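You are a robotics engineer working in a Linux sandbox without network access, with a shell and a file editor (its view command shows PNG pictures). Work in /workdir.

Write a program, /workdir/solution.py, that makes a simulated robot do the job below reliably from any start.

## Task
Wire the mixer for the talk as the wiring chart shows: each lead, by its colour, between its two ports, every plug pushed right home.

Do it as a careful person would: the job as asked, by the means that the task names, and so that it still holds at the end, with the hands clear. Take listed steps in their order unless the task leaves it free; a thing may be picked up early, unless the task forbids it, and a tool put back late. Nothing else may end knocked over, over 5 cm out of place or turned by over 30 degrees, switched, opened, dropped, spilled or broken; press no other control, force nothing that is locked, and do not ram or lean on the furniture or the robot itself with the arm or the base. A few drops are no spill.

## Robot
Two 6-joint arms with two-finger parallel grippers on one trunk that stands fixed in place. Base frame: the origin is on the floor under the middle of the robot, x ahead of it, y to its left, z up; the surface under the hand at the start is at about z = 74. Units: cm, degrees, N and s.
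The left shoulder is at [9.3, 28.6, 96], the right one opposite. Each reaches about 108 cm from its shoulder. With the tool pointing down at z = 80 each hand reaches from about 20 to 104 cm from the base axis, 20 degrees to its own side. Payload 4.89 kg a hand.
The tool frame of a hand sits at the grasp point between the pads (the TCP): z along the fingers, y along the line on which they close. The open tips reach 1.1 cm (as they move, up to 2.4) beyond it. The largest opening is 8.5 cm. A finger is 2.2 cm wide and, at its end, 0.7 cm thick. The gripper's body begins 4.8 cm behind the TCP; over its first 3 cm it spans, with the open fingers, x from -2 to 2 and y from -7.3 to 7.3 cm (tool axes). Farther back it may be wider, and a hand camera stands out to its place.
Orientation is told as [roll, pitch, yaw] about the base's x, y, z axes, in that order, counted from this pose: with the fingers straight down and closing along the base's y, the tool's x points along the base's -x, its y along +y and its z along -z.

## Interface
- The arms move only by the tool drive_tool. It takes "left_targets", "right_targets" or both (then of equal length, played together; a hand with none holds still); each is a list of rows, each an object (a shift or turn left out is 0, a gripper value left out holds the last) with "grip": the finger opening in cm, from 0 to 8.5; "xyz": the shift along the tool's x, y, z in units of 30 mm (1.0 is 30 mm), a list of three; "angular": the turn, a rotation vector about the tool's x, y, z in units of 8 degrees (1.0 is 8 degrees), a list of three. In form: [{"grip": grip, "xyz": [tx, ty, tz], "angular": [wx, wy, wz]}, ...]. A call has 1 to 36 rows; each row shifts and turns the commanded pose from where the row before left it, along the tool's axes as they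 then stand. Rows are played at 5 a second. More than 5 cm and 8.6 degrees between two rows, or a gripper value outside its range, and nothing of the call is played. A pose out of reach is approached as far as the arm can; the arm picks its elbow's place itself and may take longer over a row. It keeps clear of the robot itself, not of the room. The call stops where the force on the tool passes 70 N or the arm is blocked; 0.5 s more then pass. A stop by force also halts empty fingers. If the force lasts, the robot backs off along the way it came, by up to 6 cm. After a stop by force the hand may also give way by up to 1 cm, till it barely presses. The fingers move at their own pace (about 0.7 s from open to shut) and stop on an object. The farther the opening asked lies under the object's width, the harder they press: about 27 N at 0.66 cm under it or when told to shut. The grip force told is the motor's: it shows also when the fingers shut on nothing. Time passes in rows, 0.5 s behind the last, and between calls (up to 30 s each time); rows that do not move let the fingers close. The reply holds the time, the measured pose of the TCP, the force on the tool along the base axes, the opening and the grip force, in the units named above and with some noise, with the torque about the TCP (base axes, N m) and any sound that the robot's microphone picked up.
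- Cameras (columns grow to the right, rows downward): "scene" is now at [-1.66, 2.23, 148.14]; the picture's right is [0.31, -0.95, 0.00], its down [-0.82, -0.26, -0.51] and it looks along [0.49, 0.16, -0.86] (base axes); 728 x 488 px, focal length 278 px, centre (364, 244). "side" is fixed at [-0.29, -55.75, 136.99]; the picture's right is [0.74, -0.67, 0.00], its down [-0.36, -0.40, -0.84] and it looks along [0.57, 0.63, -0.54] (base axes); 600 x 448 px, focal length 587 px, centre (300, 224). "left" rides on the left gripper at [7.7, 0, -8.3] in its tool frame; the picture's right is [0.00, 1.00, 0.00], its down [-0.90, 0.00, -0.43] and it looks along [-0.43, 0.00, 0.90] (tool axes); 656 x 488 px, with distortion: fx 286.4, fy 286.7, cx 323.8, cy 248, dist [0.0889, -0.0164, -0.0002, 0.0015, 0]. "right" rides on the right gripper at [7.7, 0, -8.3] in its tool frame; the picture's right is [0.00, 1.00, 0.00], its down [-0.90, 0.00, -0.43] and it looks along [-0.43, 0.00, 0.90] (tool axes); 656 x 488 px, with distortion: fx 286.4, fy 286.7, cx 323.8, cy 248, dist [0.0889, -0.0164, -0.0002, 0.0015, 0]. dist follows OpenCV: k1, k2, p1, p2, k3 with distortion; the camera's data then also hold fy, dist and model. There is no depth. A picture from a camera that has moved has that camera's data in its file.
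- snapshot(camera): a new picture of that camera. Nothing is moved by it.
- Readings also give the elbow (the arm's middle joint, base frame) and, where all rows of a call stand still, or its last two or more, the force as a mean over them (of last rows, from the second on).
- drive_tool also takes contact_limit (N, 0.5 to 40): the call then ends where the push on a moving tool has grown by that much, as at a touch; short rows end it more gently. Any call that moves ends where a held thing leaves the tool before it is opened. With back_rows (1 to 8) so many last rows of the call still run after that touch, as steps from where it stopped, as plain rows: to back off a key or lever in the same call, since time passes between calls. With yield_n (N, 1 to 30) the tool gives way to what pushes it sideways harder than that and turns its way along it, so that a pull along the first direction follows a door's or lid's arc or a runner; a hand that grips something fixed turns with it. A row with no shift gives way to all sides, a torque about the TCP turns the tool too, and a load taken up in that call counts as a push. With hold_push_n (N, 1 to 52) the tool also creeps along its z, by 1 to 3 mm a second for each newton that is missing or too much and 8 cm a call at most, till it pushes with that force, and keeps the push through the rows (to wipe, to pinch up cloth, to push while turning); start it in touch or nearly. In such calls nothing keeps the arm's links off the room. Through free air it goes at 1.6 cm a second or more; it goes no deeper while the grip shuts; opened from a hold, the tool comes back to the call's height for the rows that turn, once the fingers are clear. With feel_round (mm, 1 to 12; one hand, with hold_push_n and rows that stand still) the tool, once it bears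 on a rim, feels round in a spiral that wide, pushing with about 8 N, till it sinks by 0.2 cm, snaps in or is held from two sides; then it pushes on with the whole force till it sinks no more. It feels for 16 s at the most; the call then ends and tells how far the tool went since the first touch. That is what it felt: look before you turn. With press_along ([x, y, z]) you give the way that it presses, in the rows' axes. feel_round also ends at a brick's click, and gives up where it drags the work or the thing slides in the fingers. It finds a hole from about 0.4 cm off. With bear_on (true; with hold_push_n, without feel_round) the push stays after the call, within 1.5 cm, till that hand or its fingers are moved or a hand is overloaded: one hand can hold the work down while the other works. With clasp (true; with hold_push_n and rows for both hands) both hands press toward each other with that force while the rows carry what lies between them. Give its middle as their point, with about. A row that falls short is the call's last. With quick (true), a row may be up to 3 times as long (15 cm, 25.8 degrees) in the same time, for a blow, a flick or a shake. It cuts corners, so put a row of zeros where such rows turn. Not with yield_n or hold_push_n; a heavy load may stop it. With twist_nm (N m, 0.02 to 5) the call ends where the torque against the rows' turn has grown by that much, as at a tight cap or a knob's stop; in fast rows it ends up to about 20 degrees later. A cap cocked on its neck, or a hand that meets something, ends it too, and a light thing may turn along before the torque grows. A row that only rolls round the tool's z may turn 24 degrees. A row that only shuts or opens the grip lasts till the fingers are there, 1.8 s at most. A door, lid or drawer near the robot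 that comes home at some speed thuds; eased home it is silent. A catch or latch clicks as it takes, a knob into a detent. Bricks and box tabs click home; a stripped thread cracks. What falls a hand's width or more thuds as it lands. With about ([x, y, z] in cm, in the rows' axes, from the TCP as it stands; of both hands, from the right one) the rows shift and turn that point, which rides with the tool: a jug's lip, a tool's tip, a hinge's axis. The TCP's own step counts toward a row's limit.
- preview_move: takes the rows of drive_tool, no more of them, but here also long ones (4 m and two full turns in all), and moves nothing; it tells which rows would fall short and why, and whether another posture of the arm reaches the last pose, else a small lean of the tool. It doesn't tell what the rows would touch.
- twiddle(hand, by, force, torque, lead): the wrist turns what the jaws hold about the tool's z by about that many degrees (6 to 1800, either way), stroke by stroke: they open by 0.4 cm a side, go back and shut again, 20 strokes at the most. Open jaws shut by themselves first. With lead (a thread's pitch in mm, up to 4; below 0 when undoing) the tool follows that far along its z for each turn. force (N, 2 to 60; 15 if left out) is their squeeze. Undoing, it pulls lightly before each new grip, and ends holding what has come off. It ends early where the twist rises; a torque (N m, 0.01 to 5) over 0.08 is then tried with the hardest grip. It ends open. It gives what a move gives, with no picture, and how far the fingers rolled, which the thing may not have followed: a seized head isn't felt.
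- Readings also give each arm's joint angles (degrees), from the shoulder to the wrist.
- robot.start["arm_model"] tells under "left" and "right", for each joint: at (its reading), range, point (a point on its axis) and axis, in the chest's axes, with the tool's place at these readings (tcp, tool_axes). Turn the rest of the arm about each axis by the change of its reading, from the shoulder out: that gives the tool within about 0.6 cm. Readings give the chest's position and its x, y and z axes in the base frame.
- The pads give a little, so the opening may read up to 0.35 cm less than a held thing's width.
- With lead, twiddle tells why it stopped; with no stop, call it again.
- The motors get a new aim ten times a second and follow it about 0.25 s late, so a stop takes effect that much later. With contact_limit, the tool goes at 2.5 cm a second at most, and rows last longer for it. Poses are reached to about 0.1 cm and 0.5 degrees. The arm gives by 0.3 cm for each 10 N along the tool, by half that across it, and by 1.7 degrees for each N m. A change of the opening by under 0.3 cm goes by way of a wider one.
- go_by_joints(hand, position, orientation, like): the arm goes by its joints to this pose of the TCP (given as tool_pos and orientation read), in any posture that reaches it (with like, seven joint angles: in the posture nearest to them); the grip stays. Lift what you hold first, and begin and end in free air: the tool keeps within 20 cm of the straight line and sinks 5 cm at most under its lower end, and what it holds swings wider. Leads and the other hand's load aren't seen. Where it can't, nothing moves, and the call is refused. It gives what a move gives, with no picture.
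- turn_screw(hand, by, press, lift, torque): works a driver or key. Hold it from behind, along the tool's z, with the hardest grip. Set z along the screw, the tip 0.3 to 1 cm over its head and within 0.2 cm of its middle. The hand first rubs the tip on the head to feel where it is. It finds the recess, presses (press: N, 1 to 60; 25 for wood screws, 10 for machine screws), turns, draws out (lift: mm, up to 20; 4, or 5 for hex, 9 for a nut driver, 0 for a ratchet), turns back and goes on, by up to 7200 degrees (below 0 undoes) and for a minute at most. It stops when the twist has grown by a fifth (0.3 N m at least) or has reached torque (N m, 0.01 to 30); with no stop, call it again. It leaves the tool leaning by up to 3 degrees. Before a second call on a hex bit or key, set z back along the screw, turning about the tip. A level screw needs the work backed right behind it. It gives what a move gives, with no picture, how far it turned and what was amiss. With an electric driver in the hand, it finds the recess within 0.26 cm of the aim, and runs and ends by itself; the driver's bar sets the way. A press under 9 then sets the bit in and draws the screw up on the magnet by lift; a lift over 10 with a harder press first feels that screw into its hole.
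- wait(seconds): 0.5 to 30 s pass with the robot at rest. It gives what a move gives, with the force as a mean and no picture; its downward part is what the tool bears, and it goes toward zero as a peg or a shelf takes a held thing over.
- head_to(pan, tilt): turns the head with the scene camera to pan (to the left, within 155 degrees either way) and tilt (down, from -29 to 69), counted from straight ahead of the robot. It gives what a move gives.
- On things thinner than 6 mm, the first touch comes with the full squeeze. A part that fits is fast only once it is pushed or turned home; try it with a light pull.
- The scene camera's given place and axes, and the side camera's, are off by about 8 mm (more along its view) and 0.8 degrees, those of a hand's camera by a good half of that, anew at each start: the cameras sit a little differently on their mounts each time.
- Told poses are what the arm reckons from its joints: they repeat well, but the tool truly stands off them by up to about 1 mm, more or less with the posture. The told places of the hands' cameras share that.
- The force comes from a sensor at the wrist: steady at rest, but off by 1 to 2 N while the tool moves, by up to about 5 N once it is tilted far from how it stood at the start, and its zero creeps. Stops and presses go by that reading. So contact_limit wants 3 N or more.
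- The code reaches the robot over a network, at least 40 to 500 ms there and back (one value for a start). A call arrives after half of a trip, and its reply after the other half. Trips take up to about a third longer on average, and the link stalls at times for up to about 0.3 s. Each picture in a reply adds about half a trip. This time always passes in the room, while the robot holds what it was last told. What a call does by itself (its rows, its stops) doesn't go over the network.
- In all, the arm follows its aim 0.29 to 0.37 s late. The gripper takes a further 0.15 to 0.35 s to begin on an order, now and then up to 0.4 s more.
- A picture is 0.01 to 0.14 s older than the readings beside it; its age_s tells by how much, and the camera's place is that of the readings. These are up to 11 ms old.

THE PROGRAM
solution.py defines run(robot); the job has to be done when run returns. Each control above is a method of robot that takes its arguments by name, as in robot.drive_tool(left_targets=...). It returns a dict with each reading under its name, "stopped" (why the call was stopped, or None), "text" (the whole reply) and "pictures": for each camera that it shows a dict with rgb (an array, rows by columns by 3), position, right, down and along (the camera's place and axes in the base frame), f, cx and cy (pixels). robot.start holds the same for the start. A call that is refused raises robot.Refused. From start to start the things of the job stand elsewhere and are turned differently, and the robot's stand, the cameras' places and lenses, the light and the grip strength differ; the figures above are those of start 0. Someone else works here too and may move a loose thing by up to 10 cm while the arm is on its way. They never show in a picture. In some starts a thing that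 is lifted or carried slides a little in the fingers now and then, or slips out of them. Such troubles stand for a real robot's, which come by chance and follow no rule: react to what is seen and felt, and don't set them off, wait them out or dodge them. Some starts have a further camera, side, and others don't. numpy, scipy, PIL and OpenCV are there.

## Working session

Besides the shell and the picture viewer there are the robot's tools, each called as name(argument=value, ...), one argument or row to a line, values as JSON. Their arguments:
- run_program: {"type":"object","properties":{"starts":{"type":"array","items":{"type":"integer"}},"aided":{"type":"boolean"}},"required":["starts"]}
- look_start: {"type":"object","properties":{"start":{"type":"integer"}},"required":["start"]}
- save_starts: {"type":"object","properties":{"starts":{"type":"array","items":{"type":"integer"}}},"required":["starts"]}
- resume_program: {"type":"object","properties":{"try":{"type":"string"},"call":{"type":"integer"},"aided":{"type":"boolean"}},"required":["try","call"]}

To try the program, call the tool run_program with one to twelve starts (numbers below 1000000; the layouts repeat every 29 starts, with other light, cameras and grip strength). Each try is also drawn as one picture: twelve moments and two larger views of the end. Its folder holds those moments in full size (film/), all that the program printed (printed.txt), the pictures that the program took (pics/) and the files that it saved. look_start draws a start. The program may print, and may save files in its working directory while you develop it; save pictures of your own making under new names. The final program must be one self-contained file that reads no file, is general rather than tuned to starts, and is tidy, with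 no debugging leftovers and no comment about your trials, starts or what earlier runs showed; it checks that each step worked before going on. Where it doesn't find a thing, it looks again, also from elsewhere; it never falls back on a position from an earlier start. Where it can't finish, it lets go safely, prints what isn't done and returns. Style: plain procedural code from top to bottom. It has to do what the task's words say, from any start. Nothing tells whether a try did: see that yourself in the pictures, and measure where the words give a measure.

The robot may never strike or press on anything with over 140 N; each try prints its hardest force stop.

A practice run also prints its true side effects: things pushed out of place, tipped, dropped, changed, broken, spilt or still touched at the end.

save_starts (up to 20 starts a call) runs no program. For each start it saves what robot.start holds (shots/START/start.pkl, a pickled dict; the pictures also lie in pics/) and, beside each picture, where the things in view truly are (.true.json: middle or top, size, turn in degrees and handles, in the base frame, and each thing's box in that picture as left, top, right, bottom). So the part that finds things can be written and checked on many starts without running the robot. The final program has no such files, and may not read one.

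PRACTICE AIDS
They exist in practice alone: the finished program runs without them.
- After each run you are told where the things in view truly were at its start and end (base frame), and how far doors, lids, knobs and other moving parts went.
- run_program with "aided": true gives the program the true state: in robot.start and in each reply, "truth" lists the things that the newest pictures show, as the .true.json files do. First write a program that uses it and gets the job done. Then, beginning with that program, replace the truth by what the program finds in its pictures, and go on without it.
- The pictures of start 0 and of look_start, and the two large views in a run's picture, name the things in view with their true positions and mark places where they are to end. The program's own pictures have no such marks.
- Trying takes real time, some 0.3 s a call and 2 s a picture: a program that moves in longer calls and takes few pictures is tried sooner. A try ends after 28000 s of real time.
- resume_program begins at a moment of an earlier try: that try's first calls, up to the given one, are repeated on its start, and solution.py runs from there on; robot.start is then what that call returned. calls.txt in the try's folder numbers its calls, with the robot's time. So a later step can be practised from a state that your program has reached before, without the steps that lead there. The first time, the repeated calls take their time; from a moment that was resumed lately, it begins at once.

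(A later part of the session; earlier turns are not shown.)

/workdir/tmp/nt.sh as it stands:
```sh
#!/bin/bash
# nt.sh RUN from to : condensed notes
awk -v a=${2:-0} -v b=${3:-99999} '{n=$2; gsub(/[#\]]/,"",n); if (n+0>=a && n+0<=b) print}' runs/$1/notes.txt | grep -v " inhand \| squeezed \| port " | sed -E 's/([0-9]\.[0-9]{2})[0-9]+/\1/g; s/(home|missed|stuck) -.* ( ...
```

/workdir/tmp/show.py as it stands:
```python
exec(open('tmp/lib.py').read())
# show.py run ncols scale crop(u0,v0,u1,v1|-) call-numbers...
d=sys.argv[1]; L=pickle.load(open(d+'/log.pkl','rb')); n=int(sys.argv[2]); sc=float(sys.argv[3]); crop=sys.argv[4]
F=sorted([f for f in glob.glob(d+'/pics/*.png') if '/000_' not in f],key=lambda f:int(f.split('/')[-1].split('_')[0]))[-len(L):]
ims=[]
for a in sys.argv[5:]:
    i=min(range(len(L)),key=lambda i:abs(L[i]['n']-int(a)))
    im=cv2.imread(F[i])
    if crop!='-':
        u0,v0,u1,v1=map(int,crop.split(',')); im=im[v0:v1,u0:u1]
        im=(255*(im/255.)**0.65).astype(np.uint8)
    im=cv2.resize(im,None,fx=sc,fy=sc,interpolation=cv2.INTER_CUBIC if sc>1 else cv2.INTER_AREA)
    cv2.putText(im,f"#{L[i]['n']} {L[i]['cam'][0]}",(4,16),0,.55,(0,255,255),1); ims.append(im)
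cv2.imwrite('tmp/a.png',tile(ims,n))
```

```bash
cd /workdir && for r in 99 105 101 104; do echo "=== $r"; bash tmp/nt.sh 019_start$r | grep -v "calibrate\|check\|home \.\." | cut -c1-200; done
```

```text
=== 99
[93s #45] {'mixer': ([47.94, -12.06], -6.3), 'yellow': ([41.75, 27.6], 8.0), 'red': ([49.17, 18.15], -1.5), 'blue': ([48.73, 6.62], 2.0), 'green': ([49.3, -32.16], -3.0), 'white': ([49.81, -45.26], -5
[105s #50] search yellow [([46.2, -39.1], -70, 1.12), ([43.2, 12.6], 86, 1.08)]
[108s #52] search red [([26.3, -28.4], -88, 1.21), ([31.4, 21.8], 112, 0.92)]
[108s #52] search blue [([45.7, -49.4], -86, 1.08), ([44.2, 3.2], 92, 1.07)]
[108s #52] search blue [([45.7, -49.4], -86, 1.08), ([44.2, 3.2], 92, 1.07)]
[117s #55] inspect blue [44.18, 3.54, 74.66] 91.5 1.08 clean False 0.95
[117s #55] TROUBLE blue blue the blue plug does not lie where it can be taken
[135s #63] search blue [([44.2, 3.2], 92, 1.15), ([45.7, -49.4], -86, 1.06)]
[142s #67] TROUBLE blue blue the blue plug and its cable lie out of reach of the fingers
[150s #71] search blue [([44.1, 3.2], 94, 1.12), ([45.7, -49.4], -86, 1.07)]
[159s #74] inspect blue [44.17, 3.45, 74.66] 91.5 1.07 clean False 0.99
[159s #74] TROUBLE blue blue the blue plug does not lie where it can be taken
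[176s #82] search blue [([44.1, 3.2], 93, 1.09), ([45.7, -49.4], -86, 1.06)]
[183s #86] TROUBLE blue blue the blue plug and its cable lie out of reach of the fingers
[191s #90] search blue [([44.1, 3.2], 93, 1.09), ([45.7, -49.4], -86, 1.06)]
[200s #93] inspect blue [44.17, 3.49, 74.66] 91.5 1.04 clean False 0.94
[200s #93] TROUBLE blue blue the blue plug does not lie where it can be taken
[218s #101] search blue [([44.2, 3.2], 92, 1.07), ([45.8, -49.4], -86, 1.05)]
[223s #105] TROUBLE blue blue the blue plug and its cable lie out of reach of the fingers
[230s #109] search yellow [([43.1, 12.7], 88, 1.11), ([46.2, -39.0], -68, 1.07)]
[240s #112] inspect yellow [43.2, 12.75, 74.66] 88.5 1.13 clean True 0.0
[240s #112] shift yellow [43.2, 12.75, 74.66] 88.5 to [38.7, 12.87, 74.66] 88.5
[256s #119] pick yellow left [43.02, 12.56, 76.63, 88.5, 0.0, -5.0] above -0.08 gap -0.02 width 1.12 F [0.0, 0.1, 0.6] 11.4 hold [-0.2, 0.0, 2.02]
[277s #128] inspect yellow [38.95, 12.82, 74.66] 87.0 1.11 clean True 0.0
[292s #135] pick yellow left [38.91, 12.06, 76.7, 87.0, 15.0, 0.0] above -0.05 gap 0.01 width 1.12 F [-0.7, -0.3, 0.3] 9.4 hold [-0.16, 0.0, 2.24]
[352s #170] search red [([26.3, -28.7], -88, 1.21), ([31.4, 21.9], 112, 0.89)]
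[358s #173] inspect red [31.33, 22.0, 74.66] 114.0 1.12 clean True 0.0
[373s #180] pick red left [31.62, 21.35, 76.7, 114.0, 15.0, 0.0] above -0.05 gap 0.01 width 1.4 F [-1.2, 0.2, 0.8] 8.5 hold [-0.17, -0.0, 2.06]
[426s #215] search yellow [([41.0, -13.9], -54, 1.18)]
[434s #218] inspect yellow [40.88, -13.82, 74.66] -54.0 1.17 clean True 0.0
[448s #225] pick yellow right [40.43, -13.2, 76.7, -54.0, 15.0, 0.0] above -0.04 gap 0.02 width 1.12 F [-0.5, -0.9, 2.7] 11.0 hold [-0.1, -0.0, 2.22]
[497s #255] search red [([27.2, -21.3], -99, 1.18)]
[502s #257] inspect red [27.17, -21.59, 74.66] -99.0 1.17 clean True 0.0
[516s #264] pick red right [27.29, -20.88, 76.7, -99.0, 15.0, 0.0] above -0.05 gap 0.01 width 1.4 F [0.9, -0.6, 0.8] 11.6 hold [-0.2, -0.0, 2.06]
[576s #301] search blue [([44.2, 3.2], 92, 1.09), ([45.7, -49.4], -86, 1.07)]
[580s #303] inspect blue [45.73, -49.36, 74.66] -88.5 1.13 clean True 0.0
[580s #303] shift blue [45.73, -49.36, 74.66] -88.5 to [44.35, -53.89, 74.66] -28.5
[597s #310] pick blue right [44.97, -49.18, 76.94, -88.5, 0.0, 19.0] above -0.1 gap -0.04 width 1.48 F [-0.5, -0.8, 0.6] 14.2 hold [-0.18, 0.0, 2.15]
[621s #319] inspect blue [44.3, -54.32, 74.66] -40.5 1.24 clean True 0.0
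[636s #326] pick blue right [43.75, -53.85, 76.7, -40.5, 15.0, 0.0] above -0.01 gap 0.05 width 1.4 F [0.7, -0.8, 0.3] 11.1 hold [-0.15, 0.0, 2.05]
[710s #365] search green [([26.1, 21.2], 98, 1.12), ([33.7, -30.8], -80, 1.11)]
[710s #365] search white [([39.0, 1.6], 81, 1.19), ([40.2, -50.7], -86, 1.16)]
[710s #365] search white [([39.0, 1.6], 81, 1.19), ([40.2, -50.7], -86, 1.16)]
[716s #367] inspect white [40.08, -50.69, 74.66] -88.5 0.99 clean True 0.0
[730s #374] pick white right [40.06, -49.93, 76.7, -88.5, 15.0, 0.0] above -0.0 gap 0.06 width 1.12 F [1.1, 0.1, 0.3] 9.5 hold [-0.15, -0.0, 2.23]
[748s #377] drawn out [38.0, -74.33, 92.18, -89.7, 14.8, 0.39] None [37.83, -74.3, 92.24, -89.7, 15.0, 0.39]
[804s #408] search green [([33.7, -30.8], -80, 1.13), ([26.1, 21.1], 96, 1.11)]
[808s #410] inspect green [33.71, -31.01, 74.66] -81.0 1.17 clean True 0.0
[824s #417] pick green right [33.59, -30.3, 76.7, -81.0, 15.0, 0.0] above -0.0 gap 0.06 width 1.4 F [1.2, -0.3, -0.1] 10.5 hold [-0.24, -0.0, 2.07]
[850s #420] drawn out [30.03, -74.29, 92.0, -90.43, 14.6, -0.1] None [30.2, -74.31, 92.16, -90.07, 14.8, 0.1]
[909s #453] search white [([36.0, -24.8], 104, 1.07)]
[914s #455] inspect white [35.89, -24.65, 74.66] 106.5 1.11 clean False 0.00
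[914s #455] shift white [35.89, -24.65, 74.66] 106.5 to [37.48, -19.48, 74.66] 106.5
[929s #462] pick white right [35.94, -24.84, 76.5, 106.5, 0.0, 0.0] above 0.01 gap 0.07 width 1.12 F [0.8, 0.6, 0.2] 9.1 hold [-0.16, 0.0, 1.92]
[951s #471] inspect white [37.96, -19.33, 74.66] 100.5 1.12 clean True 0.0
[966s #478] pick white right [38.1, -20.08, 76.7, 100.5, 15.0, 0.0] above -0.01 gap 0.05 width 1.12 F [-0.1, 0.8, 1.6] 11.1 hold [-0.21, 0.0, 2.15]
[1012s #509] search green [([29.3, -26.0], 78, 1.16)]
[1016s #511] inspect green [29.32, -25.96, 74.66] 78.0 1.12 clean False 1.05
[1016s #511] shift green [29.32, -25.96, 74.66] 78.0 to [36.03, -30.46, 74.66] 78.0
[1026s #515] above 0.71
[1026s #515] TROUBLE green mixer the fingers came down on something at the green plug
[1038s #520] search green [([28.7, -25.9], 76, 1.15)]
[1043s #524] TROUBLE green mixer the green plug and its cable lie out of reach of the fingers
[1045s #526] search green [([28.8, -26.0], 75, 1.16)]
[1049s #528] inspect green [28.77, -25.89, 74.66] 75.0 1.16 clean True 0.0
[1049s #528] shift green [28.77, -25.89, 74.66] 75.0 to [38.53, -30.06, 74.66] 75.0
[1065s #535] pick green right [29.06, -26.18, 76.77, 75.0, 0.0, 10.0] above -0.05 gap 0.01 width 1.43 F [0.5, 0.5, 0.7] 10.8 hold [-0.21, 0.0, 2.04]
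[1096s #545] inspect green [38.46, -29.88, 74.66] 45.0 1.20 clean True 0.0
[1110s #552] pick green right [37.95, -30.39, 76.7, 45.0, 15.0, 0.0] above -0.02 gap 0.04 width 1.4 F [-0.9, 0.4, 0.7] 11.1 hold [-0.15, 0.0, 2.06]
[1178s #595] search blue [([40.6, -7.8], 100, 1.09)]
[1178s #595] search blue [([40.6, -7.8], 100, 1.09)]
[1184s #597] inspect blue [40.56, -7.57, 74.66] 100.5 1.25 clean True 0.0
[1184s #597] shift blue [40.56, -7.57, 74.66] 100.5 to [34.66, -8.66, 74.66] 100.5
[1194s #601] above 0.76
[1194s #601] TROUBLE blue blue the fingers came down on something at the blue plug
[1211s #608] search blue [([40.5, -8.2], 102, 1.05)]
[1215s #612] TROUBLE blue blue the blue plug and its cable lie out of reach of the fingers
[1222s #616] search blue [([40.6, -8.3], 100, 1.03)]
[1227s #618] inspect blue [40.41, -7.74, 74.66] 100.5 1.24 clean True 0.0
[1227s #618] shift blue [40.41, -7.74, 74.66] 100.5 to [34.23, -7.36, 74.66] 100.5
[1242s #625] pick blue right [40.09, -8.0, 76.77, 100.5, 0.0, -10.0] above -0.04 gap 0.02 width 1.43 F [-0.3, 0.5, 0.4] 11.2 hold [-0.2, -0.0, 2.0]
[1264s #634] inspect blue [34.23, -7.41, 74.66] 114.0 1.20 clean True 0.0
[1279s #641] pick blue right [34.53, -8.07, 76.7, 114.0, 15.0, 0.0] above 0.01 gap 0.07 width 1.4 F [0.0, 1.3, 1.0] 7.8 hold [-0.16, 0.0, 2.09]
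=== 105
[90s #45] {'mixer': ([59.32, 2.91], 2.3), 'yellow': ([58.08, 42.63], -2.0), 'red': ([57.97, 32.48], 3.0), 'blue': ([59.58, 21.31], 8.0), 'green': ([60.91, -17.56], 0.0), 'white': ([61.18, -31.24], 0.0
[99s #49] search yellow [([48.6, -13.5], -96, 1.17), ([53.8, 38.8], 84, 1.03)]
[99s #49] search red [([40.2, -10.5], -87, 1.18), ([34.4, 41.8], 98, 0.98)]
[99s #49] search blue [([54.6, -24.1], -87, 1.09), ([54.2, 28.5], 88, 1.09)]
[99s #49] search blue [([54.6, -24.1], -87, 1.09), ([54.2, 28.5], 88, 1.09)]
[105s #51] inspect blue [54.12, 28.71, 74.62] 90.0 1.13 clean False 1.03
[105s #51] TROUBLE blue blue the blue plug does not lie where it can be taken
[120s #58] search blue [([54.4, -24.1], -88, 1.13), ([54.2, 28.6], 88, 1.1)]
[127s #62] TROUBLE blue blue the blue plug and its cable lie out of reach of the fingers
[135s #66] search blue [([54.4, -24.1], -88, 1.12), ([54.2, 28.5], 88, 1.1)]
[140s #68] inspect blue [54.07, 28.73, 74.62] 90.0 1.12 clean False 1.14
[140s #68] TROUBLE blue blue the blue plug does not lie where it can be taken
[156s #75] search blue [([54.4, -24.0], -88, 1.14), ([54.1, 28.5], 88, 1.09)]
[162s #79] TROUBLE blue blue the blue plug and its cable lie out of reach of the fingers
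[168s #83] search blue [([54.5, -24.1], -88, 1.12), ([54.2, 28.6], 88, 1.12)]
[173s #85] inspect blue [54.15, 28.75, 74.62] 91.5 1.13 clean False 0.94
[173s #85] TROUBLE blue blue the blue plug does not lie where it can be taken
[188s #92] search blue [([54.5, -24.1], -88, 1.11), ([54.2, 28.6], 88, 1.09)]
[193s #96] TROUBLE blue blue the blue plug and its cable lie out of reach of the fingers
[200s #100] search yellow [([48.6, -13.6], -94, 1.18), ([53.8, 38.8], 82, 1.05)]
[204s #102] inspect yellow [53.84, 38.85, 74.62] 84.0 1.12 clean True 0.0
[204s #102] shift yellow [53.84, 38.85, 74.62] 84.0 to [49.37, 39.32, 74.62] 84.0
[220s #109] pick yellow left [53.23, 38.71, 76.79, 84.0, 0.0, -15.0] above -0.01 gap 0.05 width 1.15 F [0.6, -1.0, -0.5] 9.8 hold [-0.21, 0.0, 2.32]
[242s #118] inspect yellow [49.36, 39.3, 74.62] 84.0 1.19 clean True 0.0
[256s #125] pick yellow left [49.29, 38.55, 76.66, 84.0, 15.0, 0.0] above 0.01 gap 0.07 width 1.12 F [1.0, 1.0, 1.8] 11.0 hold [-0.15, 0.0, 2.29]
[307s #156] search red [([40.2, -10.5], -87, 1.22), ([34.4, 41.8], 98, 0.94)]
[311s #158] inspect red [34.38, 41.79, 74.62] 96.0 1.10 clean True 0.0
[334s #166] pick red right [34.45, 41.08, 76.66, 96.0, 15.0, 0.0] above -0.0 gap 0.06 width 1.4 F [0.2, 0.2, -0.9] 7.9 hold [-0.14, -0.0, 2.05]
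[393s #203] search yellow [([47.0, 2.8], -84, 1.16)]
[401s #206] inspect yellow [47.12, 2.63, 74.62] -82.5 1.21 clean True 0.0
[417s #213] pick yellow left [47.02, 3.38, 76.66, -82.5, 15.0, 0.0] above 0.03 gap 0.09 width 1.12 F [1.3, -0.3, -0.5] 8.4 hold [-0.14, -0.0, 2.28]
[444s #227] yellow mixer (0.0, 0.0) missed .. -0.62:6(2,1)
[454s #236] yellow mixer (0.0, 0.22) missed .. -0.62:6(2,1)
[461s #243] yellow mixer (0.0, -0.22) missed .. -0.88:6(-0,2)[0.03,0.02]
[500s #270] search red [([40.4, -7.8], -92, 1.21)]
[509s #273] inspect red [40.39, -7.97, 74.62] -91.5 1.20 clean False 0.66
[509s #273] shift red [40.39, -7.97, 74.62] -91.5 to [35.89, -7.85, 74.62] -91.5
[524s #280] pick red right [40.39, -7.77, 76.46, -91.5, 0.0, 0.0] above 0.36 gap 0.44 width 1.4 F [-0.1, 0.5, -0.7] 8.0 hold [-0.17, -0.0, 2.14]
[545s #289] inspect red [36.02, -7.88, 74.62] -91.5 1.21 clean True 0.0
[560s #296] pick red right [36.04, -7.16, 76.66, -91.5, 15.0, 0.0] above -0.02 gap 0.04 width 1.4 F [0.2, 0.2, 0.3] 8.5 hold [-0.11, 0.0, 2.1]
[623s #334] search blue [([54.2, 28.6], 88, 1.14), ([54.5, -24.0], -88, 1.14)]
[627s #336] inspect blue [54.55, -24.13, 74.62] -90.0 1.14 clean True 0.0
[641s #343] pick blue right [54.55, -23.41, 76.66, -90.0, 15.0, 0.0] above -0.0 gap 0.06 width 1.4 F [0.1, 0.3, 0.4] 6.8 hold [-0.16, 0.0, 2.1]
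[707s #382] search green [([37.5, -22.2], -93, 1.14), ([41.2, 30.4], 84, 0.97)]
[707s #382] search white [([44.9, -32.7], -90, 1.17), ([44.9, 20.1], 90, 1.12)]
[707s #382] search white [([44.9, -32.7], -90, 1.17), ([44.9, 20.1], 90, 1.12)]
[712s #384] inspect white [44.82, -32.64, 74.62] -91.5 0.98 clean True 0.0
[726s #391] pick white right [44.84, -31.88, 76.66, -91.5, 15.0, 0.0] above 0.02 gap 0.08 width 1.12 F [0.3, 0.5, 0.3] 8.7 hold [-0.16, -0.0, 2.25]
[745s #394] drawn out [41.3, -59.3, 92.16, -89.8, 14.7, 0.39] None [41.21, -59.25, 92.16, -89.77, 15.0, 0.48]
[798s #423] search green [([37.5, -22.2], -93, 1.15), ([41.3, 30.4], 82, 0.99)]
[802s #425] inspect green [37.52, -22.31, 74.62] -93.0 1.14 clean True 0.0
[817s #432] pick green right [37.56, -21.59, 76.66, -93.0, 15.0, 0.0] above -0.0 gap 0.06 width 1.4 F [0.1, 0.3, 0.4] 7.6 hold [-0.16, -0.0, 2.1]
[840s #435] drawn out [35.32, -59.32, 92.0, -90.0, 15.3, 0.0] None [35.25, -59.28, 91.99, -90.07, 15.3, 0.1]
[901s #468] search white [([42.6, -11.1], 98, 1.15)]
[906s #470] inspect white [42.53, -11.03, 74.62] 97.5 1.16 clean True 0.0
[921s #477] pick white right [42.63, -11.79, 76.66, 97.5, 15.0, 0.0] above -0.0 gap 0.06 width 1.12 F [-0.5, -0.3, -0.7] 8.2 hold [-0.12, 0.0, 2.26]
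[971s #508] search green [([39.5, -10.8], 69, 1.2)]
[974s #510] inspect green [39.49, -10.84, 74.62] 69.0 1.17 clean True 0.0
[989s #517] pick green right [39.23, -11.51, 76.66, 69.0, 15.0, 0.0] above -0.01 gap 0.05 width 1.4 F [-0.1, -0.2, -0.1] 8.0 hold [-0.18, -0.0, 2.08]
[1056s #559] search blue [([52.7, 28.3], 117, 1.11)]
[1056s #559] search blue [([52.7, 28.3], 117, 1.11)]
[1067s #562] inspect blue [52.6, 28.57, 74.62] 117.0 1.19 clean True 0.0
[1067s #562] shift blue [52.6, 28.57, 74.62] 117.0 to [48.59, 26.53, 74.62] 117.0
[1082s #569] pick blue left [52.91, 27.61, 76.6, 117.0, 0.0, -5.0] above -0.02 gap 0.04 width 1.4 F [0.9, 0.5, 0.4] 7.6 hold [-1.05, 0.0, 1.93]
[1105s #578] inspect blue [48.64, 26.41, 74.62] 141.0 1.20 clean True 0.0
[1119s #585] pick blue left [49.2, 25.95, 76.66, 141.0, 15.0, 0.0] above -0.02 gap 0.04 width 1.4 F [1.1, 0.7, -0.2] 7.7 hold [-0.23, -0.0, 2.09]
=== 101
[103s #46] {'mixer': ([56.03, 3.01], -0.0), 'yellow': ([51.39, 44.11], -14.5), 'red': ([55.47, 32.33], 0.0), 'blue': ([55.4, 21.96], 1.5), 'green': ([53.06, -16.07], -2.5), 'white': ([55.07, -31.56], 
[114s #50] search yellow [([45.8, 28.8], 88, 1.1), ([46.1, -23.6], -86, 1.07), ([46.8, 4.7], -84, 0.73)]
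[114s #50] search red [([28.0, -30.2], -92, 1.16), ([29.6, 22.3], 88, 1.14)]
[114s #50] search blue [([50.0, -23.0], -92, 1.17), ([51.4, 29.6], 86, 1.13)]
[114s #50] search blue [([50.0, -23.0], -92, 1.17), ([51.4, 29.6], 86, 1.13)]
[123s #52] inspect blue [51.3, 29.7, 74.65] 88.5 1.15 clean True 0.0
[123s #52] shift blue [51.3, 29.7, 74.65] 88.5 to [46.92, 34.31, 74.65] 88.5
[140s #59] pick blue left [50.73, 29.51, 76.86, 88.5, 0.0, -15.0] above -0.1 gap -0.04 width 1.48 F [0.0, -0.3, 1.3] 12.4 hold [-0.24, 0.0, 2.14]
[164s #68] inspect blue [46.98, 34.37, 74.65] 87.0 1.13 clean True 0.0
[180s #75] pick blue left [46.94, 33.65, 76.7, 87.0, 15.0, 0.0] above -0.06 gap 0.0 width 1.4 F [0.3, -1.4, -0.2] 9.1 hold [-0.25, 0.0, 2.09]
[243s #111] search yellow [([45.9, 28.7], 86, 1.14), ([46.1, -23.6], -87, 1.12), ([46.8, 3.5], 96, 0.73), ([46.3, -6.5], -93, 0.7)]
[250s #113] inspect yellow [45.99, 28.86, 74.65] 85.5 1.12 clean True 0.0
[266s #120] pick yellow left [45.93, 28.1, 76.7, 85.5, 15.0, 0.0] above -0.02 gap 0.04 width 1.12 F [0.0, -0.7, 0.2] 11.1 hold [-0.14, 0.0, 2.22]
[322s #148] search red [([28.0, -30.2], -92, 1.19), ([29.6, 22.4], 88, 1.15)]
[327s #150] inspect red [29.59, 22.53, 74.65] 88.5 1.10 clean True 0.0
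[343s #157] pick red left [29.57, 21.81, 76.7, 88.5, 15.0, 0.0] above -0.02 gap 0.04 width 1.4 F [-0.1, -0.7, 0.1] 10.3 hold [-0.16, 0.0, 2.08]
[405s #191] search yellow [([42.2, 3.6], -64, 1.0)]
[410s #193] inspect yellow [42.08, 3.78, 74.65] -66.0 1.02 clean False 1.59
[410s #193] shift yellow [42.08, 3.78, 74.65] -66.0 to [46.19, 5.61, 74.65] -66.0
[430s #200] pick yellow left [42.0, 3.96, 76.49, -66.0, 0.0, 0.0] above 0.41 gap 0.47 width 1.2 F [-0.8, -0.1, 0.6] 8.8 hold [-0.18, -0.0, 2.28]
[435s #202] TROUBLE yellow mixer the yellow plug slipped out of the fingers
[446s #207] search yellow [([42.3, 3.7], -62, 1.06)]
[452s #209] inspect yellow [42.38, 3.74, 74.65] -63.0 1.05 clean False 1.69
[452s #209] shift yellow [42.38, 3.74, 74.65] -63.0 to [46.39, 5.79, 74.65] -63.0
[468s #216] pick yellow left [42.29, 3.92, 76.49, -63.0, 0.0, 0.0] above 0.42 gap 0.48 width 1.16 F [0.3, 0.2, 0.5] 11.8 hold [-0.17, 0.0, 2.29]
[493s #226] inspect yellow [46.32, 5.86, 74.65] -54.0 1.19 clean False 1.55
[493s #226] shift yellow [46.32, 5.86, 74.65] -54.0 to [49.08, 9.72, 74.65] -54.0
[509s #233] pick yellow left [46.2, 6.02, 76.49, -54.0, 0.0, 0.0] above 0.42 gap 0.48 width 1.16 F [-0.6, 0.0, 0.4] 11.8 hold [-0.17, 0.0, 2.27]
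[533s #243] inspect yellow [48.76, 9.48, 74.65] -34.5 1.16 clean False 0.58
[533s #243] shift yellow [48.76, 9.48, 74.65] -34.5 to [50.46, 11.95, 74.65] -34.5
[550s #250] pick yellow left [48.6, 9.59, 76.49, -34.5, 0.0, 0.0] above 0.38 gap 0.44 width 1.16 F [-0.6, 0.3, 0.3] 12.2 hold [-0.21, -0.0, 2.22]
[572s #259] inspect yellow [48.85, 9.45, 74.65] -34.5 1.16 clean False 0.63
[572s #259] shift yellow [48.85, 9.45, 74.65] -34.5 to [50.55, 11.93, 74.65] -34.5
[588s #266] pick yellow left [48.69, 9.57, 76.49, -34.5, 0.0, 0.0] above 0.4 gap 0.46 width 1.16 F [-0.3, -0.7, 0.4] 12.7 hold [-0.19, 0.0, 2.25]
[609s #273] TROUBLE yellow mixer the yellow plug does not lie where it can be taken
[618s #278] search yellow [([49.0, 9.4], -34, 1.14), ([42.7, 14.0], 140, 0.71)]
[624s #282] drag yellow [45.12, 12.05, 74.27] 149.97 -20.48 [-9.45, 3.22, -0.47]
[635s #286] above 0.39
[635s #286] TROUBLE yellow mixer the fingers came down on something at the yellow plug
[647s #291] search yellow [([49.0, 9.4], -34, 1.14), ([42.7, 14.0], 140, 0.71)]
[652s #293] inspect yellow [49.01, 9.44, 74.65] -33.0 1.20 clean False 0.63
[652s #293] shift yellow [49.01, 9.44, 74.65] -33.0 to [50.65, 11.96, 74.65] -33.0
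[667s #300] pick yellow left [48.84, 9.55, 76.49, -33.0, 0.0, 0.0] above 0.39 gap 0.45 width 1.16 F [-0.5, -0.5, 0.2] 11.8 hold [-0.19, 0.0, 2.24]
[689s #309] inspect yellow [49.12, 9.46, 74.65] -33.0 1.16 clean False 0.61
[689s #309] shift yellow [49.12, 9.46, 74.65] -33.0 to [50.76, 11.98, 74.65] -33.0
[705s #316] pick yellow left [48.95, 9.57, 76.49, -33.0, 0.0, 0.0] above 0.39 gap 0.45 width 1.16 F [-0.1, -0.4, 0.6] 11.7 hold [-0.2, 0.0, 2.24]
[727s #325] inspect yellow [50.27, 11.1, 74.65] -19.5 1.23 clean True 0.0
[743s #332] pick yellow left [49.55, 11.35, 76.7, -19.5, 15.0, 0.0] above 0.03 gap 0.09 width 1.12 F [-1.2, -0.3, 1.1] 10.4 hold [-0.15, -0.0, 2.25]
[797s #362] search red [([30.3, -5.8], -98, 1.22)]
[802s #364] inspect red [30.29, -6.04, 74.65] -97.5 1.22 clean True 0.0
[817s #371] pick red left [30.38, -5.33, 76.7, -97.5, 15.0, 0.0] above 0.01 gap 0.07 width 1.4 F [-0.1, 0.4, -0.3] 10.2 hold [-0.2, -0.0, 2.08]
[880s #405] search blue [([50.1, -5.1], -88, 1.22)]
[887s #408] inspect blue [50.17, -5.01, 74.65] -90.0 1.12 clean True 0.0
[887s #408] shift blue [50.17, -5.01, 74.65] -90.0 to [44.17, -3.51, 74.65] -90.0
[904s #415] pick blue right [50.01, -4.81, 76.64, -90.0, 0.0, 5.0] above -0.09 gap -0.03 width 1.4 F [0.3, 0.4, 1.0] 9.5 hold [-0.2, -0.0, 1.83]
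[928s #424] inspect blue [44.56, -3.65, 74.65] -99.0 1.05 clean False 0.23
[928s #424] shift blue [44.56, -3.65, 74.65] -99.0 to [47.52, -4.12, 74.65] -99.0
[949s #431] pick blue right [44.59, -3.46, 76.49, -99.0, 0.0, 0.0] above 0.2 gap 0.44 width 1.6 F [0.5, 0.1, 0.9] 10.2 hold [-0.3, -0.0, 2.13]
[971s #440] inspect blue [47.89, -4.2, 74.65] -99.0 1.17 clean False 0.40
[971s #440] shift blue [47.89, -4.2, 74.65] -99.0 to [43.45, -3.49, 74.65] -99.0
[986s #447] pick blue right [47.92, -4.0, 76.49, -99.0, 0.0, 0.0] above 0.3 gap 0.44 width 1.4 F [0.7, 0.1, 0.4] 9.4 hold [-0.23, -0.0, 2.11]
[1008s #456] inspect blue [43.83, -3.67, 74.65] -105.0 1.16 clean False 0.10
[1024s #463] pick blue right [44.02, -2.97, 76.7, -105.0, 15.0, 0.0] above 0.21 gap 0.44 width 1.4 F [0.9, 0.9, -0.2] 8.7 hold [-0.12, -0.0, 2.47]
[1091s #503] search green [([38.8, -2.8], -78, 1.2), ([49.6, 28.1], 39, 1.08)]
[1094s #505] search white [([39.7, -26.7], -84, 1.17), ([35.0, 26.2], 94, 1.0)]
[1094s #505] search white [([39.7, -26.7], -84, 1.17), ([35.0, 26.2], 94, 1.0)]
[1104s #509] inspect white [39.63, -26.4, 74.65] -84.0 1.11 clean True 0.0
[1123s #516] pick white right [39.55, -25.64, 76.7, -84.0, 15.0, 0.0] above -0.08 gap -0.02 width 1.12 F [0.7, 1.6, 0.1] 10.2 hold [-0.13, 0.0, 2.2]
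[1145s #519] drawn out [36.09, -59.34, 92.15, -89.65, 14.7, -0.19] None [36.04, -59.21, 92.25, -89.4, 15.0, 0.0]
[1205s #549] search green [([42.0, -7.0], -150, 1.13), ([49.6, 28.1], 39, 1.1)]
[1216s #552] inspect green [41.74, -7.17, 74.65] -150.0 1.25 clean True 0.0
[1233s #559] pick green left [42.36, -6.81, 76.7, -150.0, 15.0, 0.0] above 0.0 gap 0.06 width 1.4 F [0.1, 0.9, -1.9] 9.9 hold [-0.2, -0.0, 2.12]
[1301s #599] search white [([34.4, -11.2], 102, 1.1)]
[1311s #602] inspect white [34.29, -11.19, 74.65] 102.0 1.13 clean True 0.0
[1327s #609] pick white right [34.45, -11.93, 76.7, 102.0, 15.0, 0.0] above -0.04 gap 0.02 width 1.12 F [-0.1, -1.1, 0.1] 11.1 hold [-0.2, -0.0, 2.19]
[1386s #641] search green [([49.4, 28.1], 40, 1.09)]
[1395s #644] inspect green [49.32, 28.17, 74.65] 42.0 1.22 clean True 0.0
[1411s #651] pick green left [48.78, 27.68, 76.7, 42.0, 15.0, 0.0] above -0.02 gap 0.04 width 1.4 F [-0.3, -0.8, -0.1] 10.1 hold [-0.18, 0.0, 2.06]
[1414s #653] TROUBLE green mixer found no way for the green plug
[1442s #662] search green [([47.6, 20.5], -10, 1.13)]
[1445s #664] inspect green [47.55, 20.54, 74.65] -10.5 1.12 clean False 1.11
[1445s #664] shift green [47.55, 20.54, 74.65] -10.5 to [46.73, 16.12, 74.65] -10.5
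[1461s #671] pick green left [47.36, 20.58, 76.49, -10.5, 0.0, 0.0] above 0.02 gap 0.44 width 1.4 F [-0.7, -1.0, -1.2] 10.4 hold [-0.19, 0.0, 2.06]
[1482s #679] clings 0 0 [46.57, 16.17, 83.91, -10.2, 0.3, -0.1] [-0.4, 0.6, -1.5]
[1494s #683] inspect green [46.49, 16.55, 74.65] -36.0 1.19 clean False 0.47
[1494s #683] shift green [46.49, 16.55, 74.65] -36.0 to [44.73, 14.12, 74.65] -36.0
[1511s #690] pick green left [46.98, 16.2, 76.49, -36.0, 0.0, 0.0] above -0.02 gap 0.44 width 1.4 F [-0.6, 0.1, -1.1] 10.3 hold [0.68, 0.0, 2.08]
[1535s #699] inspect green [45.24, 14.8, 74.65] -51.0 1.23 clean True 0.0
[1552s #706] pick green left [44.79, 15.36, 76.7, -51.0, 15.0, 0.0] above -0.02 gap 0.04 width 1.44 F [-0.6, 0.0, 0.8] 10.6 hold [-0.11, 0.0, 2.03]
=== 104
[83s #45] {'mixer': ([59.04, -7.16], 6.5), 'yellow': ([58.05, 33.08], -5.0), 'red': ([58.01, 22.64], -1.0), 'blue': ([61.09, 11.93], 0.0), 'green': ([61.03, -27.02], 0.0), 'white': ([60.07, -41.46], -
[92s #49] search yellow [([44.8, -23.9], -94, 1.2), ([50.5, 28.0], 84, 1.16)]
[92s #49] search red [([34.8, -23.1], -100, 1.19), ([43.4, 28.9], 80, 1.12)]
[92s #49] search blue [([54.7, -27.9], -88, 1.12), ([55.0, 24.6], 88, 1.05)]
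[92s #49] search blue [([54.7, -27.9], -88, 1.12), ([55.0, 24.6], 88, 1.05)]
[99s #51] inspect blue [55.06, 24.69, 74.67] 90.0 1.13 clean True 0.0
[99s #51] shift blue [55.06, 24.69, 74.67] 90.0 to [46.06, 24.69, 74.67] 90.0
[115s #58] pick blue left [54.31, 24.49, 76.95, 90.0, 0.0, -19.0] above -0.09 gap -0.03 width 1.44 F [0.6, 2.1, 0.5] 15.3 hold [-0.16, 0.0, 2.24]
[139s #67] inspect blue [46.04, 24.91, 74.67] 87.0 1.16 clean True 0.0
[153s #74] pick blue left [46.0, 24.19, 76.71, 87.0, 15.0, 0.0] above -0.05 gap 0.01 width 1.41 F [-1.0, -0.8, -0.2] 12.5 hold [-0.2, -0.0, 2.07]
[205s #110] search yellow [([44.7, -24.0], -94, 1.19), ([50.5, 28.0], 82, 1.13)]
[209s #112] inspect yellow [50.49, 28.09, 74.67] 82.5 1.14 clean True 0.0
[223s #119] pick yellow left [50.39, 27.34, 76.71, 82.5, 15.0, 0.0] above 0.0 gap 0.06 width 1.1 F [-1.0, -0.6, -0.8] 10.2 hold [-0.13, -0.0, 2.2]
[268s #148] search red [([34.9, -23.1], -99, 1.22), ([43.4, 28.8], 80, 1.04)]
[273s #150] inspect red [43.28, 28.79, 74.67] 79.5 1.07 clean False 0.33
[273s #150] shift red [43.28, 28.79, 74.67] 79.5 to [47.7, 27.97, 74.67] 79.5
[290s #157] pick red left [43.24, 28.59, 76.51, 79.5, 0.0, 0.0] above -0.02 gap 0.44 width 1.52 F [0.6, 0.0, -0.9] 14.2 hold [-0.18, -0.0, 2.13]
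[314s #167] inspect red [48.09, 28.09, 74.67] 75.0 1.20 clean True 0.0
[327s #174] pick red left [47.9, 27.39, 76.71, 75.0, 15.0, 0.0] above -0.01 gap 0.05 width 1.41 F [-1.3, -0.3, -0.4] 9.8 hold [-0.16, 0.0, 2.07]
[373s #209] search yellow [([44.8, -7.5], -69, 1.21)]
[382s #212] inspect yellow [44.67, -7.5, 74.67] -69.0 1.12 clean False 0.20
[382s #212] shift yellow [44.67, -7.5, 74.67] -69.0 to [50.27, -5.35, 74.67] -69.0
[396s #219] pick yellow right [44.6, -7.31, 76.51, -69.0, 0.0, 0.0] above 0.1 gap 0.44 width 1.1 F [-0.6, 0.4, -0.4] 12.8 hold [-0.19, -0.0, 2.28]
[416s #228] inspect yellow [50.25, -5.51, 74.67] -61.5 1.15 clean True 0.0
[430s #235] pick yellow right [49.89, -4.84, 76.71, -61.5, 15.0, 0.0] above -0.06 gap -0.0 width 1.1 F [1.3, -0.1, -0.7] 13.4 hold [-0.21, 0.0, 2.26]
[472s #263] search red [([36.3, -16.9], -102, 1.22)]
[476s #265] inspect red [36.22, -17.34, 74.67] -102.0 1.22 clean True 0.0
[490s #272] pick red right [36.37, -16.64, 76.71, -102.0, 15.0, 0.0] above -0.06 gap -0.0 width 1.41 F [0.9, -0.8, -0.4] 12.4 hold [-0.13, 0.0, 2.06]
[541s #307] search blue [([54.0, -26.4], -84, 1.18)]
[545s #309] inspect blue [54.1, -26.63, 74.67] -84.0 1.16 clean True 0.0
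[559s #316] pick blue right [54.03, -25.91, 76.71, -84.0, 15.0, 0.0] above -0.03 gap 0.03 width 1.41 F [0.2, -0.9, -0.8] 13.2 hold [-0.15, -0.0, 2.04]
[614s #354] search green [([42.0, -41.8], -92, 1.16), ([43.4, 10.7], 88, 0.99)]
[617s #356] search white [([50.5, -43.6], -86, 1.19), ([44.8, 8.4], 94, 1.0)]
[617s #356] search white [([50.5, -43.6], -86, 1.19), ([44.8, 8.4], 94, 1.0)]
[622s #358] inspect white [50.44, -43.59, 74.67] -87.0 1.10 clean True 0.0
[635s #365] pick white right [50.4, -42.83, 76.71, -87.0, 15.0, 0.0] above -0.02 gap 0.04 width 1.1 F [0.6, -0.3, -0.1] 13.3 hold [-0.2, -0.0, 2.27]
[653s #368] drawn out [46.93, -69.41, 92.21, -90.27, 15.0, 0.1] None [46.84, -69.39, 92.26, -90.57, 15.0, 0.1]
[706s #402] search green [([41.9, -41.8], -92, 1.15), ([43.4, 10.8], 87, 0.99)]
[711s #404] inspect green [41.98, -41.86, 74.67] -91.5 1.16 clean True 0.0
[724s #411] pick green right [42.0, -41.14, 76.71, -91.5, 15.0, 0.0] above -0.02 gap 0.04 width 1.41 F [1.7, 0.0, -0.3] 9.0 hold [-0.22, -0.0, 2.09]
[743s #414] drawn out [38.92, -69.43, 92.03, -89.67, 15.1, 0.1] None [38.88, -69.51, 91.93, -89.67, 14.9, 0.1]
[800s #448] search white [([44.3, -22.0], 117, 1.09)]
[805s #450] inspect white [44.24, -21.98, 74.67] 118.5 1.15 clean False 1.87
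[805s #450] shift white [44.24, -21.98, 74.67] 118.5 to [41.6, -23.41, 74.67] 118.5
[812s #454] above 1.39
[812s #454] TROUBLE white mixer the fingers came down on something at the white plug
[825s #459] search white [([44.3, -22.0], 118, 1.09)]
[828s #463] drag white [48.64, -31.93, 74.29] 93.61 -10.8 [-4.01, -9.15, -0.35]
[843s #470] pick white right [48.64, -31.93, 76.51, 93.61, 0.0, 0.0] above 0.0 gap 0.06 width 0.3 F [0.6, -0.3, -0.6] 35.2 hold [-0.0, -0.0, 2.17]
[867s #481] search white [([45.5, -30.7], 93, 1.11)]
[871s #483] inspect white [45.37, -30.36, 74.67] 94.5 1.10 clean False 0.74
[871s #483] shift white [45.37, -30.36, 74.67] 94.5 to [42.38, -30.59, 74.67] 94.5
[878s #487] above 1.37
[878s #487] TROUBLE white mixer the fingers came down on something at the white plug
[896s #496] search white [([45.5, -30.9], 94, 1.12)]
[899s #500] drag white [46.25, -39.89, 74.29] 95.16 -9.06 [-5.85, -8.1, -0.34]
[915s #507] pick white right [46.25, -39.89, 76.51, 95.16, 0.0, 0.0] above 0.0 gap 0.06 width 0.3 F [0.0, -0.4, -0.2] 34.6 hold [-0.03, 0.0, 2.24]
[933s #514] search white [([41.8, -38.7], 78, 1.11)]
[937s #516] inspect white [41.8, -38.45, 74.67] 79.5 1.13 clean True 0.0
[950s #523] pick white right [41.67, -39.2, 76.71, 79.5, 15.0, 0.0] above -0.01 gap 0.05 width 1.1 F [0.4, 0.2, -0.6] 13.1 hold [-0.22, -0.0, 2.24]
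[1000s #554] search green [([46.7, -44.0], -45, 1.16)]
[1003s #556] inspect green [46.88, -44.03, 74.67] -43.5 1.20 clean True 0.0
[1017s #563] pick green right [46.35, -43.54, 76.71, -43.5, 15.0, 0.0] above -0.03 gap 0.03 width 1.41 F [1.6, -0.6, -0.6] 12.7 hold [-0.21, 0.0, 2.07]
```

```bash
cd /workdir && bash tmp/nt.sh 019_start102 | grep -v "calibrate" | cut -c1-220 | tail -42; cat runs/019_start102/printed.txt | tail -30
```

```text
[596s #343] shift yellow [40.5, -0.34, 74.68] -49.5 to [42.78, 1.61, 74.68] -49.5
[609s #350] pick yellow left [40.37, -0.18, 76.52, -49.5, 0.0, 0.0] above 0.38 gap 0.44 width 1.16 F [-0.7, -0.5, 0.1] 11.7 hold [-0.21, 0.0, 2.17]
[630s #359] inspect yellow [42.46, 1.53, 74.68] -39.0 1.23 clean True 0.0
[644s #366] pick yellow left [41.87, 2.01, 76.72, -39.0, 15.0, 0.0] above 0.01 gap 0.07 width 1.11 F [-0.5, -0.1, 0.2] 14.2 hold [-0.23, 0.0, 2.12]
[676s #386] yellow mixer (0.0, 0.0) home .. -0.36:12(-1,7) -0.05 SNAP 9
[690s #394] search red [([26.9, -6.6], -104, 1.21)]
[694s #396] inspect red [26.83, -6.93, 74.68] -103.5 1.20 clean True 0.0
[709s #403] pick red left [27.0, -6.23, 76.72, -103.5, 15.0, 0.0] above -0.01 gap 0.05 width 1.4 F [-1.0, 0.1, 0.4] 10.5 hold [-0.18, -0.0, 2.01]
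[752s #431] red mixer (0.0, 0.0) home .. -0.19:9(2,6) -0.12 SNAP 9
[767s #440] search blue [([41.6, -9.9], -68, 1.11)]
[776s #443] inspect blue [41.72, -10.01, 74.68] -67.5 1.19 clean True 0.0
[790s #450] pick blue right [41.44, -9.35, 76.72, -67.5, 15.0, 0.0] above -0.06 gap -0.0 width 1.4 F [0.9, -1.5, 0.1] 9.9 hold [-0.18, 0.0, 2.08]
[830s #478] blue mixer (0.0, 0.0) home .. -0.18:9(1,4) -0.03 SNAP 12
[846s #487] search green [([29.5, -16.3], -100, 1.16), ([31.0, 35.8], 81, 1.15)]
[846s #487] search white [([35.9, 22.4], 84, 1.08), ([29.9, -30.0], -98, 1.07)]
[846s #487] search white [([35.9, 22.4], 84, 1.08), ([29.9, -30.0], -98, 1.07)]
[851s #489] inspect white [29.71, -29.95, 74.68] -96.0 1.07 clean True 0.0
[865s #496] pick white right [29.79, -29.19, 76.72, -96.0, 15.0, 0.0] above -0.03 gap 0.03 width 1.11 F [0.2, -1.3, -0.1] 11.0 hold [-0.19, 0.0, 2.22]
[884s #499] drawn out [26.29, -58.42, 92.17, -90.23, 15.2, -0.1] None [26.4, -58.43, 92.26, -90.17, 15.4, 0.1]
[921s #519] white white (0.0, 0.0) home .. -0.24:12(1,8) 0.01 SNAP 9
[936s #528] search green [([29.5, -16.3], -100, 1.18), ([30.9, 35.7], 81, 1.16)]
[941s #530] inspect green [29.44, -16.56, 74.68] -100.5 1.21 clean False 0.33
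[941s #530] shift green [29.44, -16.56, 74.68] -100.5 to [25.02, -15.74, 74.68] -100.5
[955s #537] pick green right [29.48, -16.37, 76.52, -100.5, 0.0, 0.0] above 0.18 gap 0.44 width 1.27 F [2.1, -2.3, 13.6] 7.4 hold [-0.31, -0.0, 2.65]
[956s #538] TROUBLE green green the fingers did not shut on the green lead alone
[972s #545] TROUBLE green green the right hand has no way to [36.0, 4.0, 102.0]
[972s #545] TROUBLE green green the right hand has no way to [36.0, -18.0, 102.0]
[972s #545] TROUBLE green green the right hand has no way to [36.0, -18.0, 102.0]
[972s #545] TROUBLE green green the right hand has no way to [36.0, -18.0, 102.0]
[972s #545] TROUBLE green green the right hand has no way to [36.0, -18.0, 102.0]
[972s #545] TROUBLE white mixer the right hand has no way to [36.0, -18.0, 102.0]
[972s #545] TROUBLE white mixer the right hand has no way to [36.0, -18.0, 102.0]
[972s #545] TROUBLE white mixer the right hand has no way to [36.0, -18.0, 102.0]
[972s #545] TROUBLE white mixer the right hand has no way to [36.0, -18.0, 102.0]
[972s #545] TROUBLE white mixer the right hand has no way to [36.0, -18.0, 102.0]
[972s #545] TROUBLE white mixer the right hand has no way to [36.0, -18.0, 102.0]
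[972s #545] TROUBLE green mixer the right hand has no way to [36.0, -18.0, 102.0]
[972s #545] TROUBLE green mixer the right hand has no way to [36.0, -18.0, 102.0]
[972s #545] TROUBLE green mixer the right hand has no way to [36.0, -18.0, 102.0]
[972s #545] TROUBLE green mixer the right hand has no way to [36.0, -18.0, 102.0]
[972s #545] TROUBLE green mixer the right hand has no way to [36.0, -18.0, 102.0]
[972s #545] TROUBLE green mixer the right hand has no way to [36.0, -18.0, 102.0]
white lead: the right hand has no way to [36.0, -18.0, 102.0]
white lead: the right hand has no way to [36.0, -18.0, 102.0]
white lead: the right hand has no way to [36.0, -18.0, 102.0]
white lead: the right hand has no way to [36.0, -18.0, 102.0]
green lead: the right hand has no way to [36.0, -18.0, 102.0]
green lead: the right hand has no way to [36.0, -18.0, 102.0]
green lead: the right hand has no way to [36.0, -18.0, 102.0]
green lead: the right hand has no way to [36.0, -18.0, 102.0]
green lead: the right hand has no way to [36.0, -18.0, 102.0]
green lead: the right hand has no way to [36.0, -18.0, 102.0]
Traceback (most recent call last):
  File "solution.py", line 1308, in run
    job(desk)
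    ~~~^^^^^^
  File "solution.py", line 1265, in job
    check_ports(desk)
    ~~~~~~~~~~~^^^^^^
  File "solution.py", line 1251, in check_ports
    tables.append(look_down(desk, desk.hand or 'right', goal, 0.12, PORT_HEIGHT))
                  ~~~~~~~~~^^^^^^^^^^^^^^^^^^^^^^^^^^^^^^^^^^^^^^^^^^^^^^^^^^^^^
  File "solution.py", line 675, in look_down
    travel(desk, hand, place, WIDE)
    ~~~~~~^^^^^^^^^^^^^^^^^^^^^^^^^
  File "solution.py", line 294, in travel
    raise Trouble(f'the {hand} hand has no way to {goal[:3].round().tolist()}')
<run_path>.Trouble: the right hand has no way to [41.0, -22.0, 102.0]
```

```bash
cd /workdir && python3 tmp/show.py runs/019_start99 3 0.8 - 55 65 67 511 597 608
```

```text
(no output)
```

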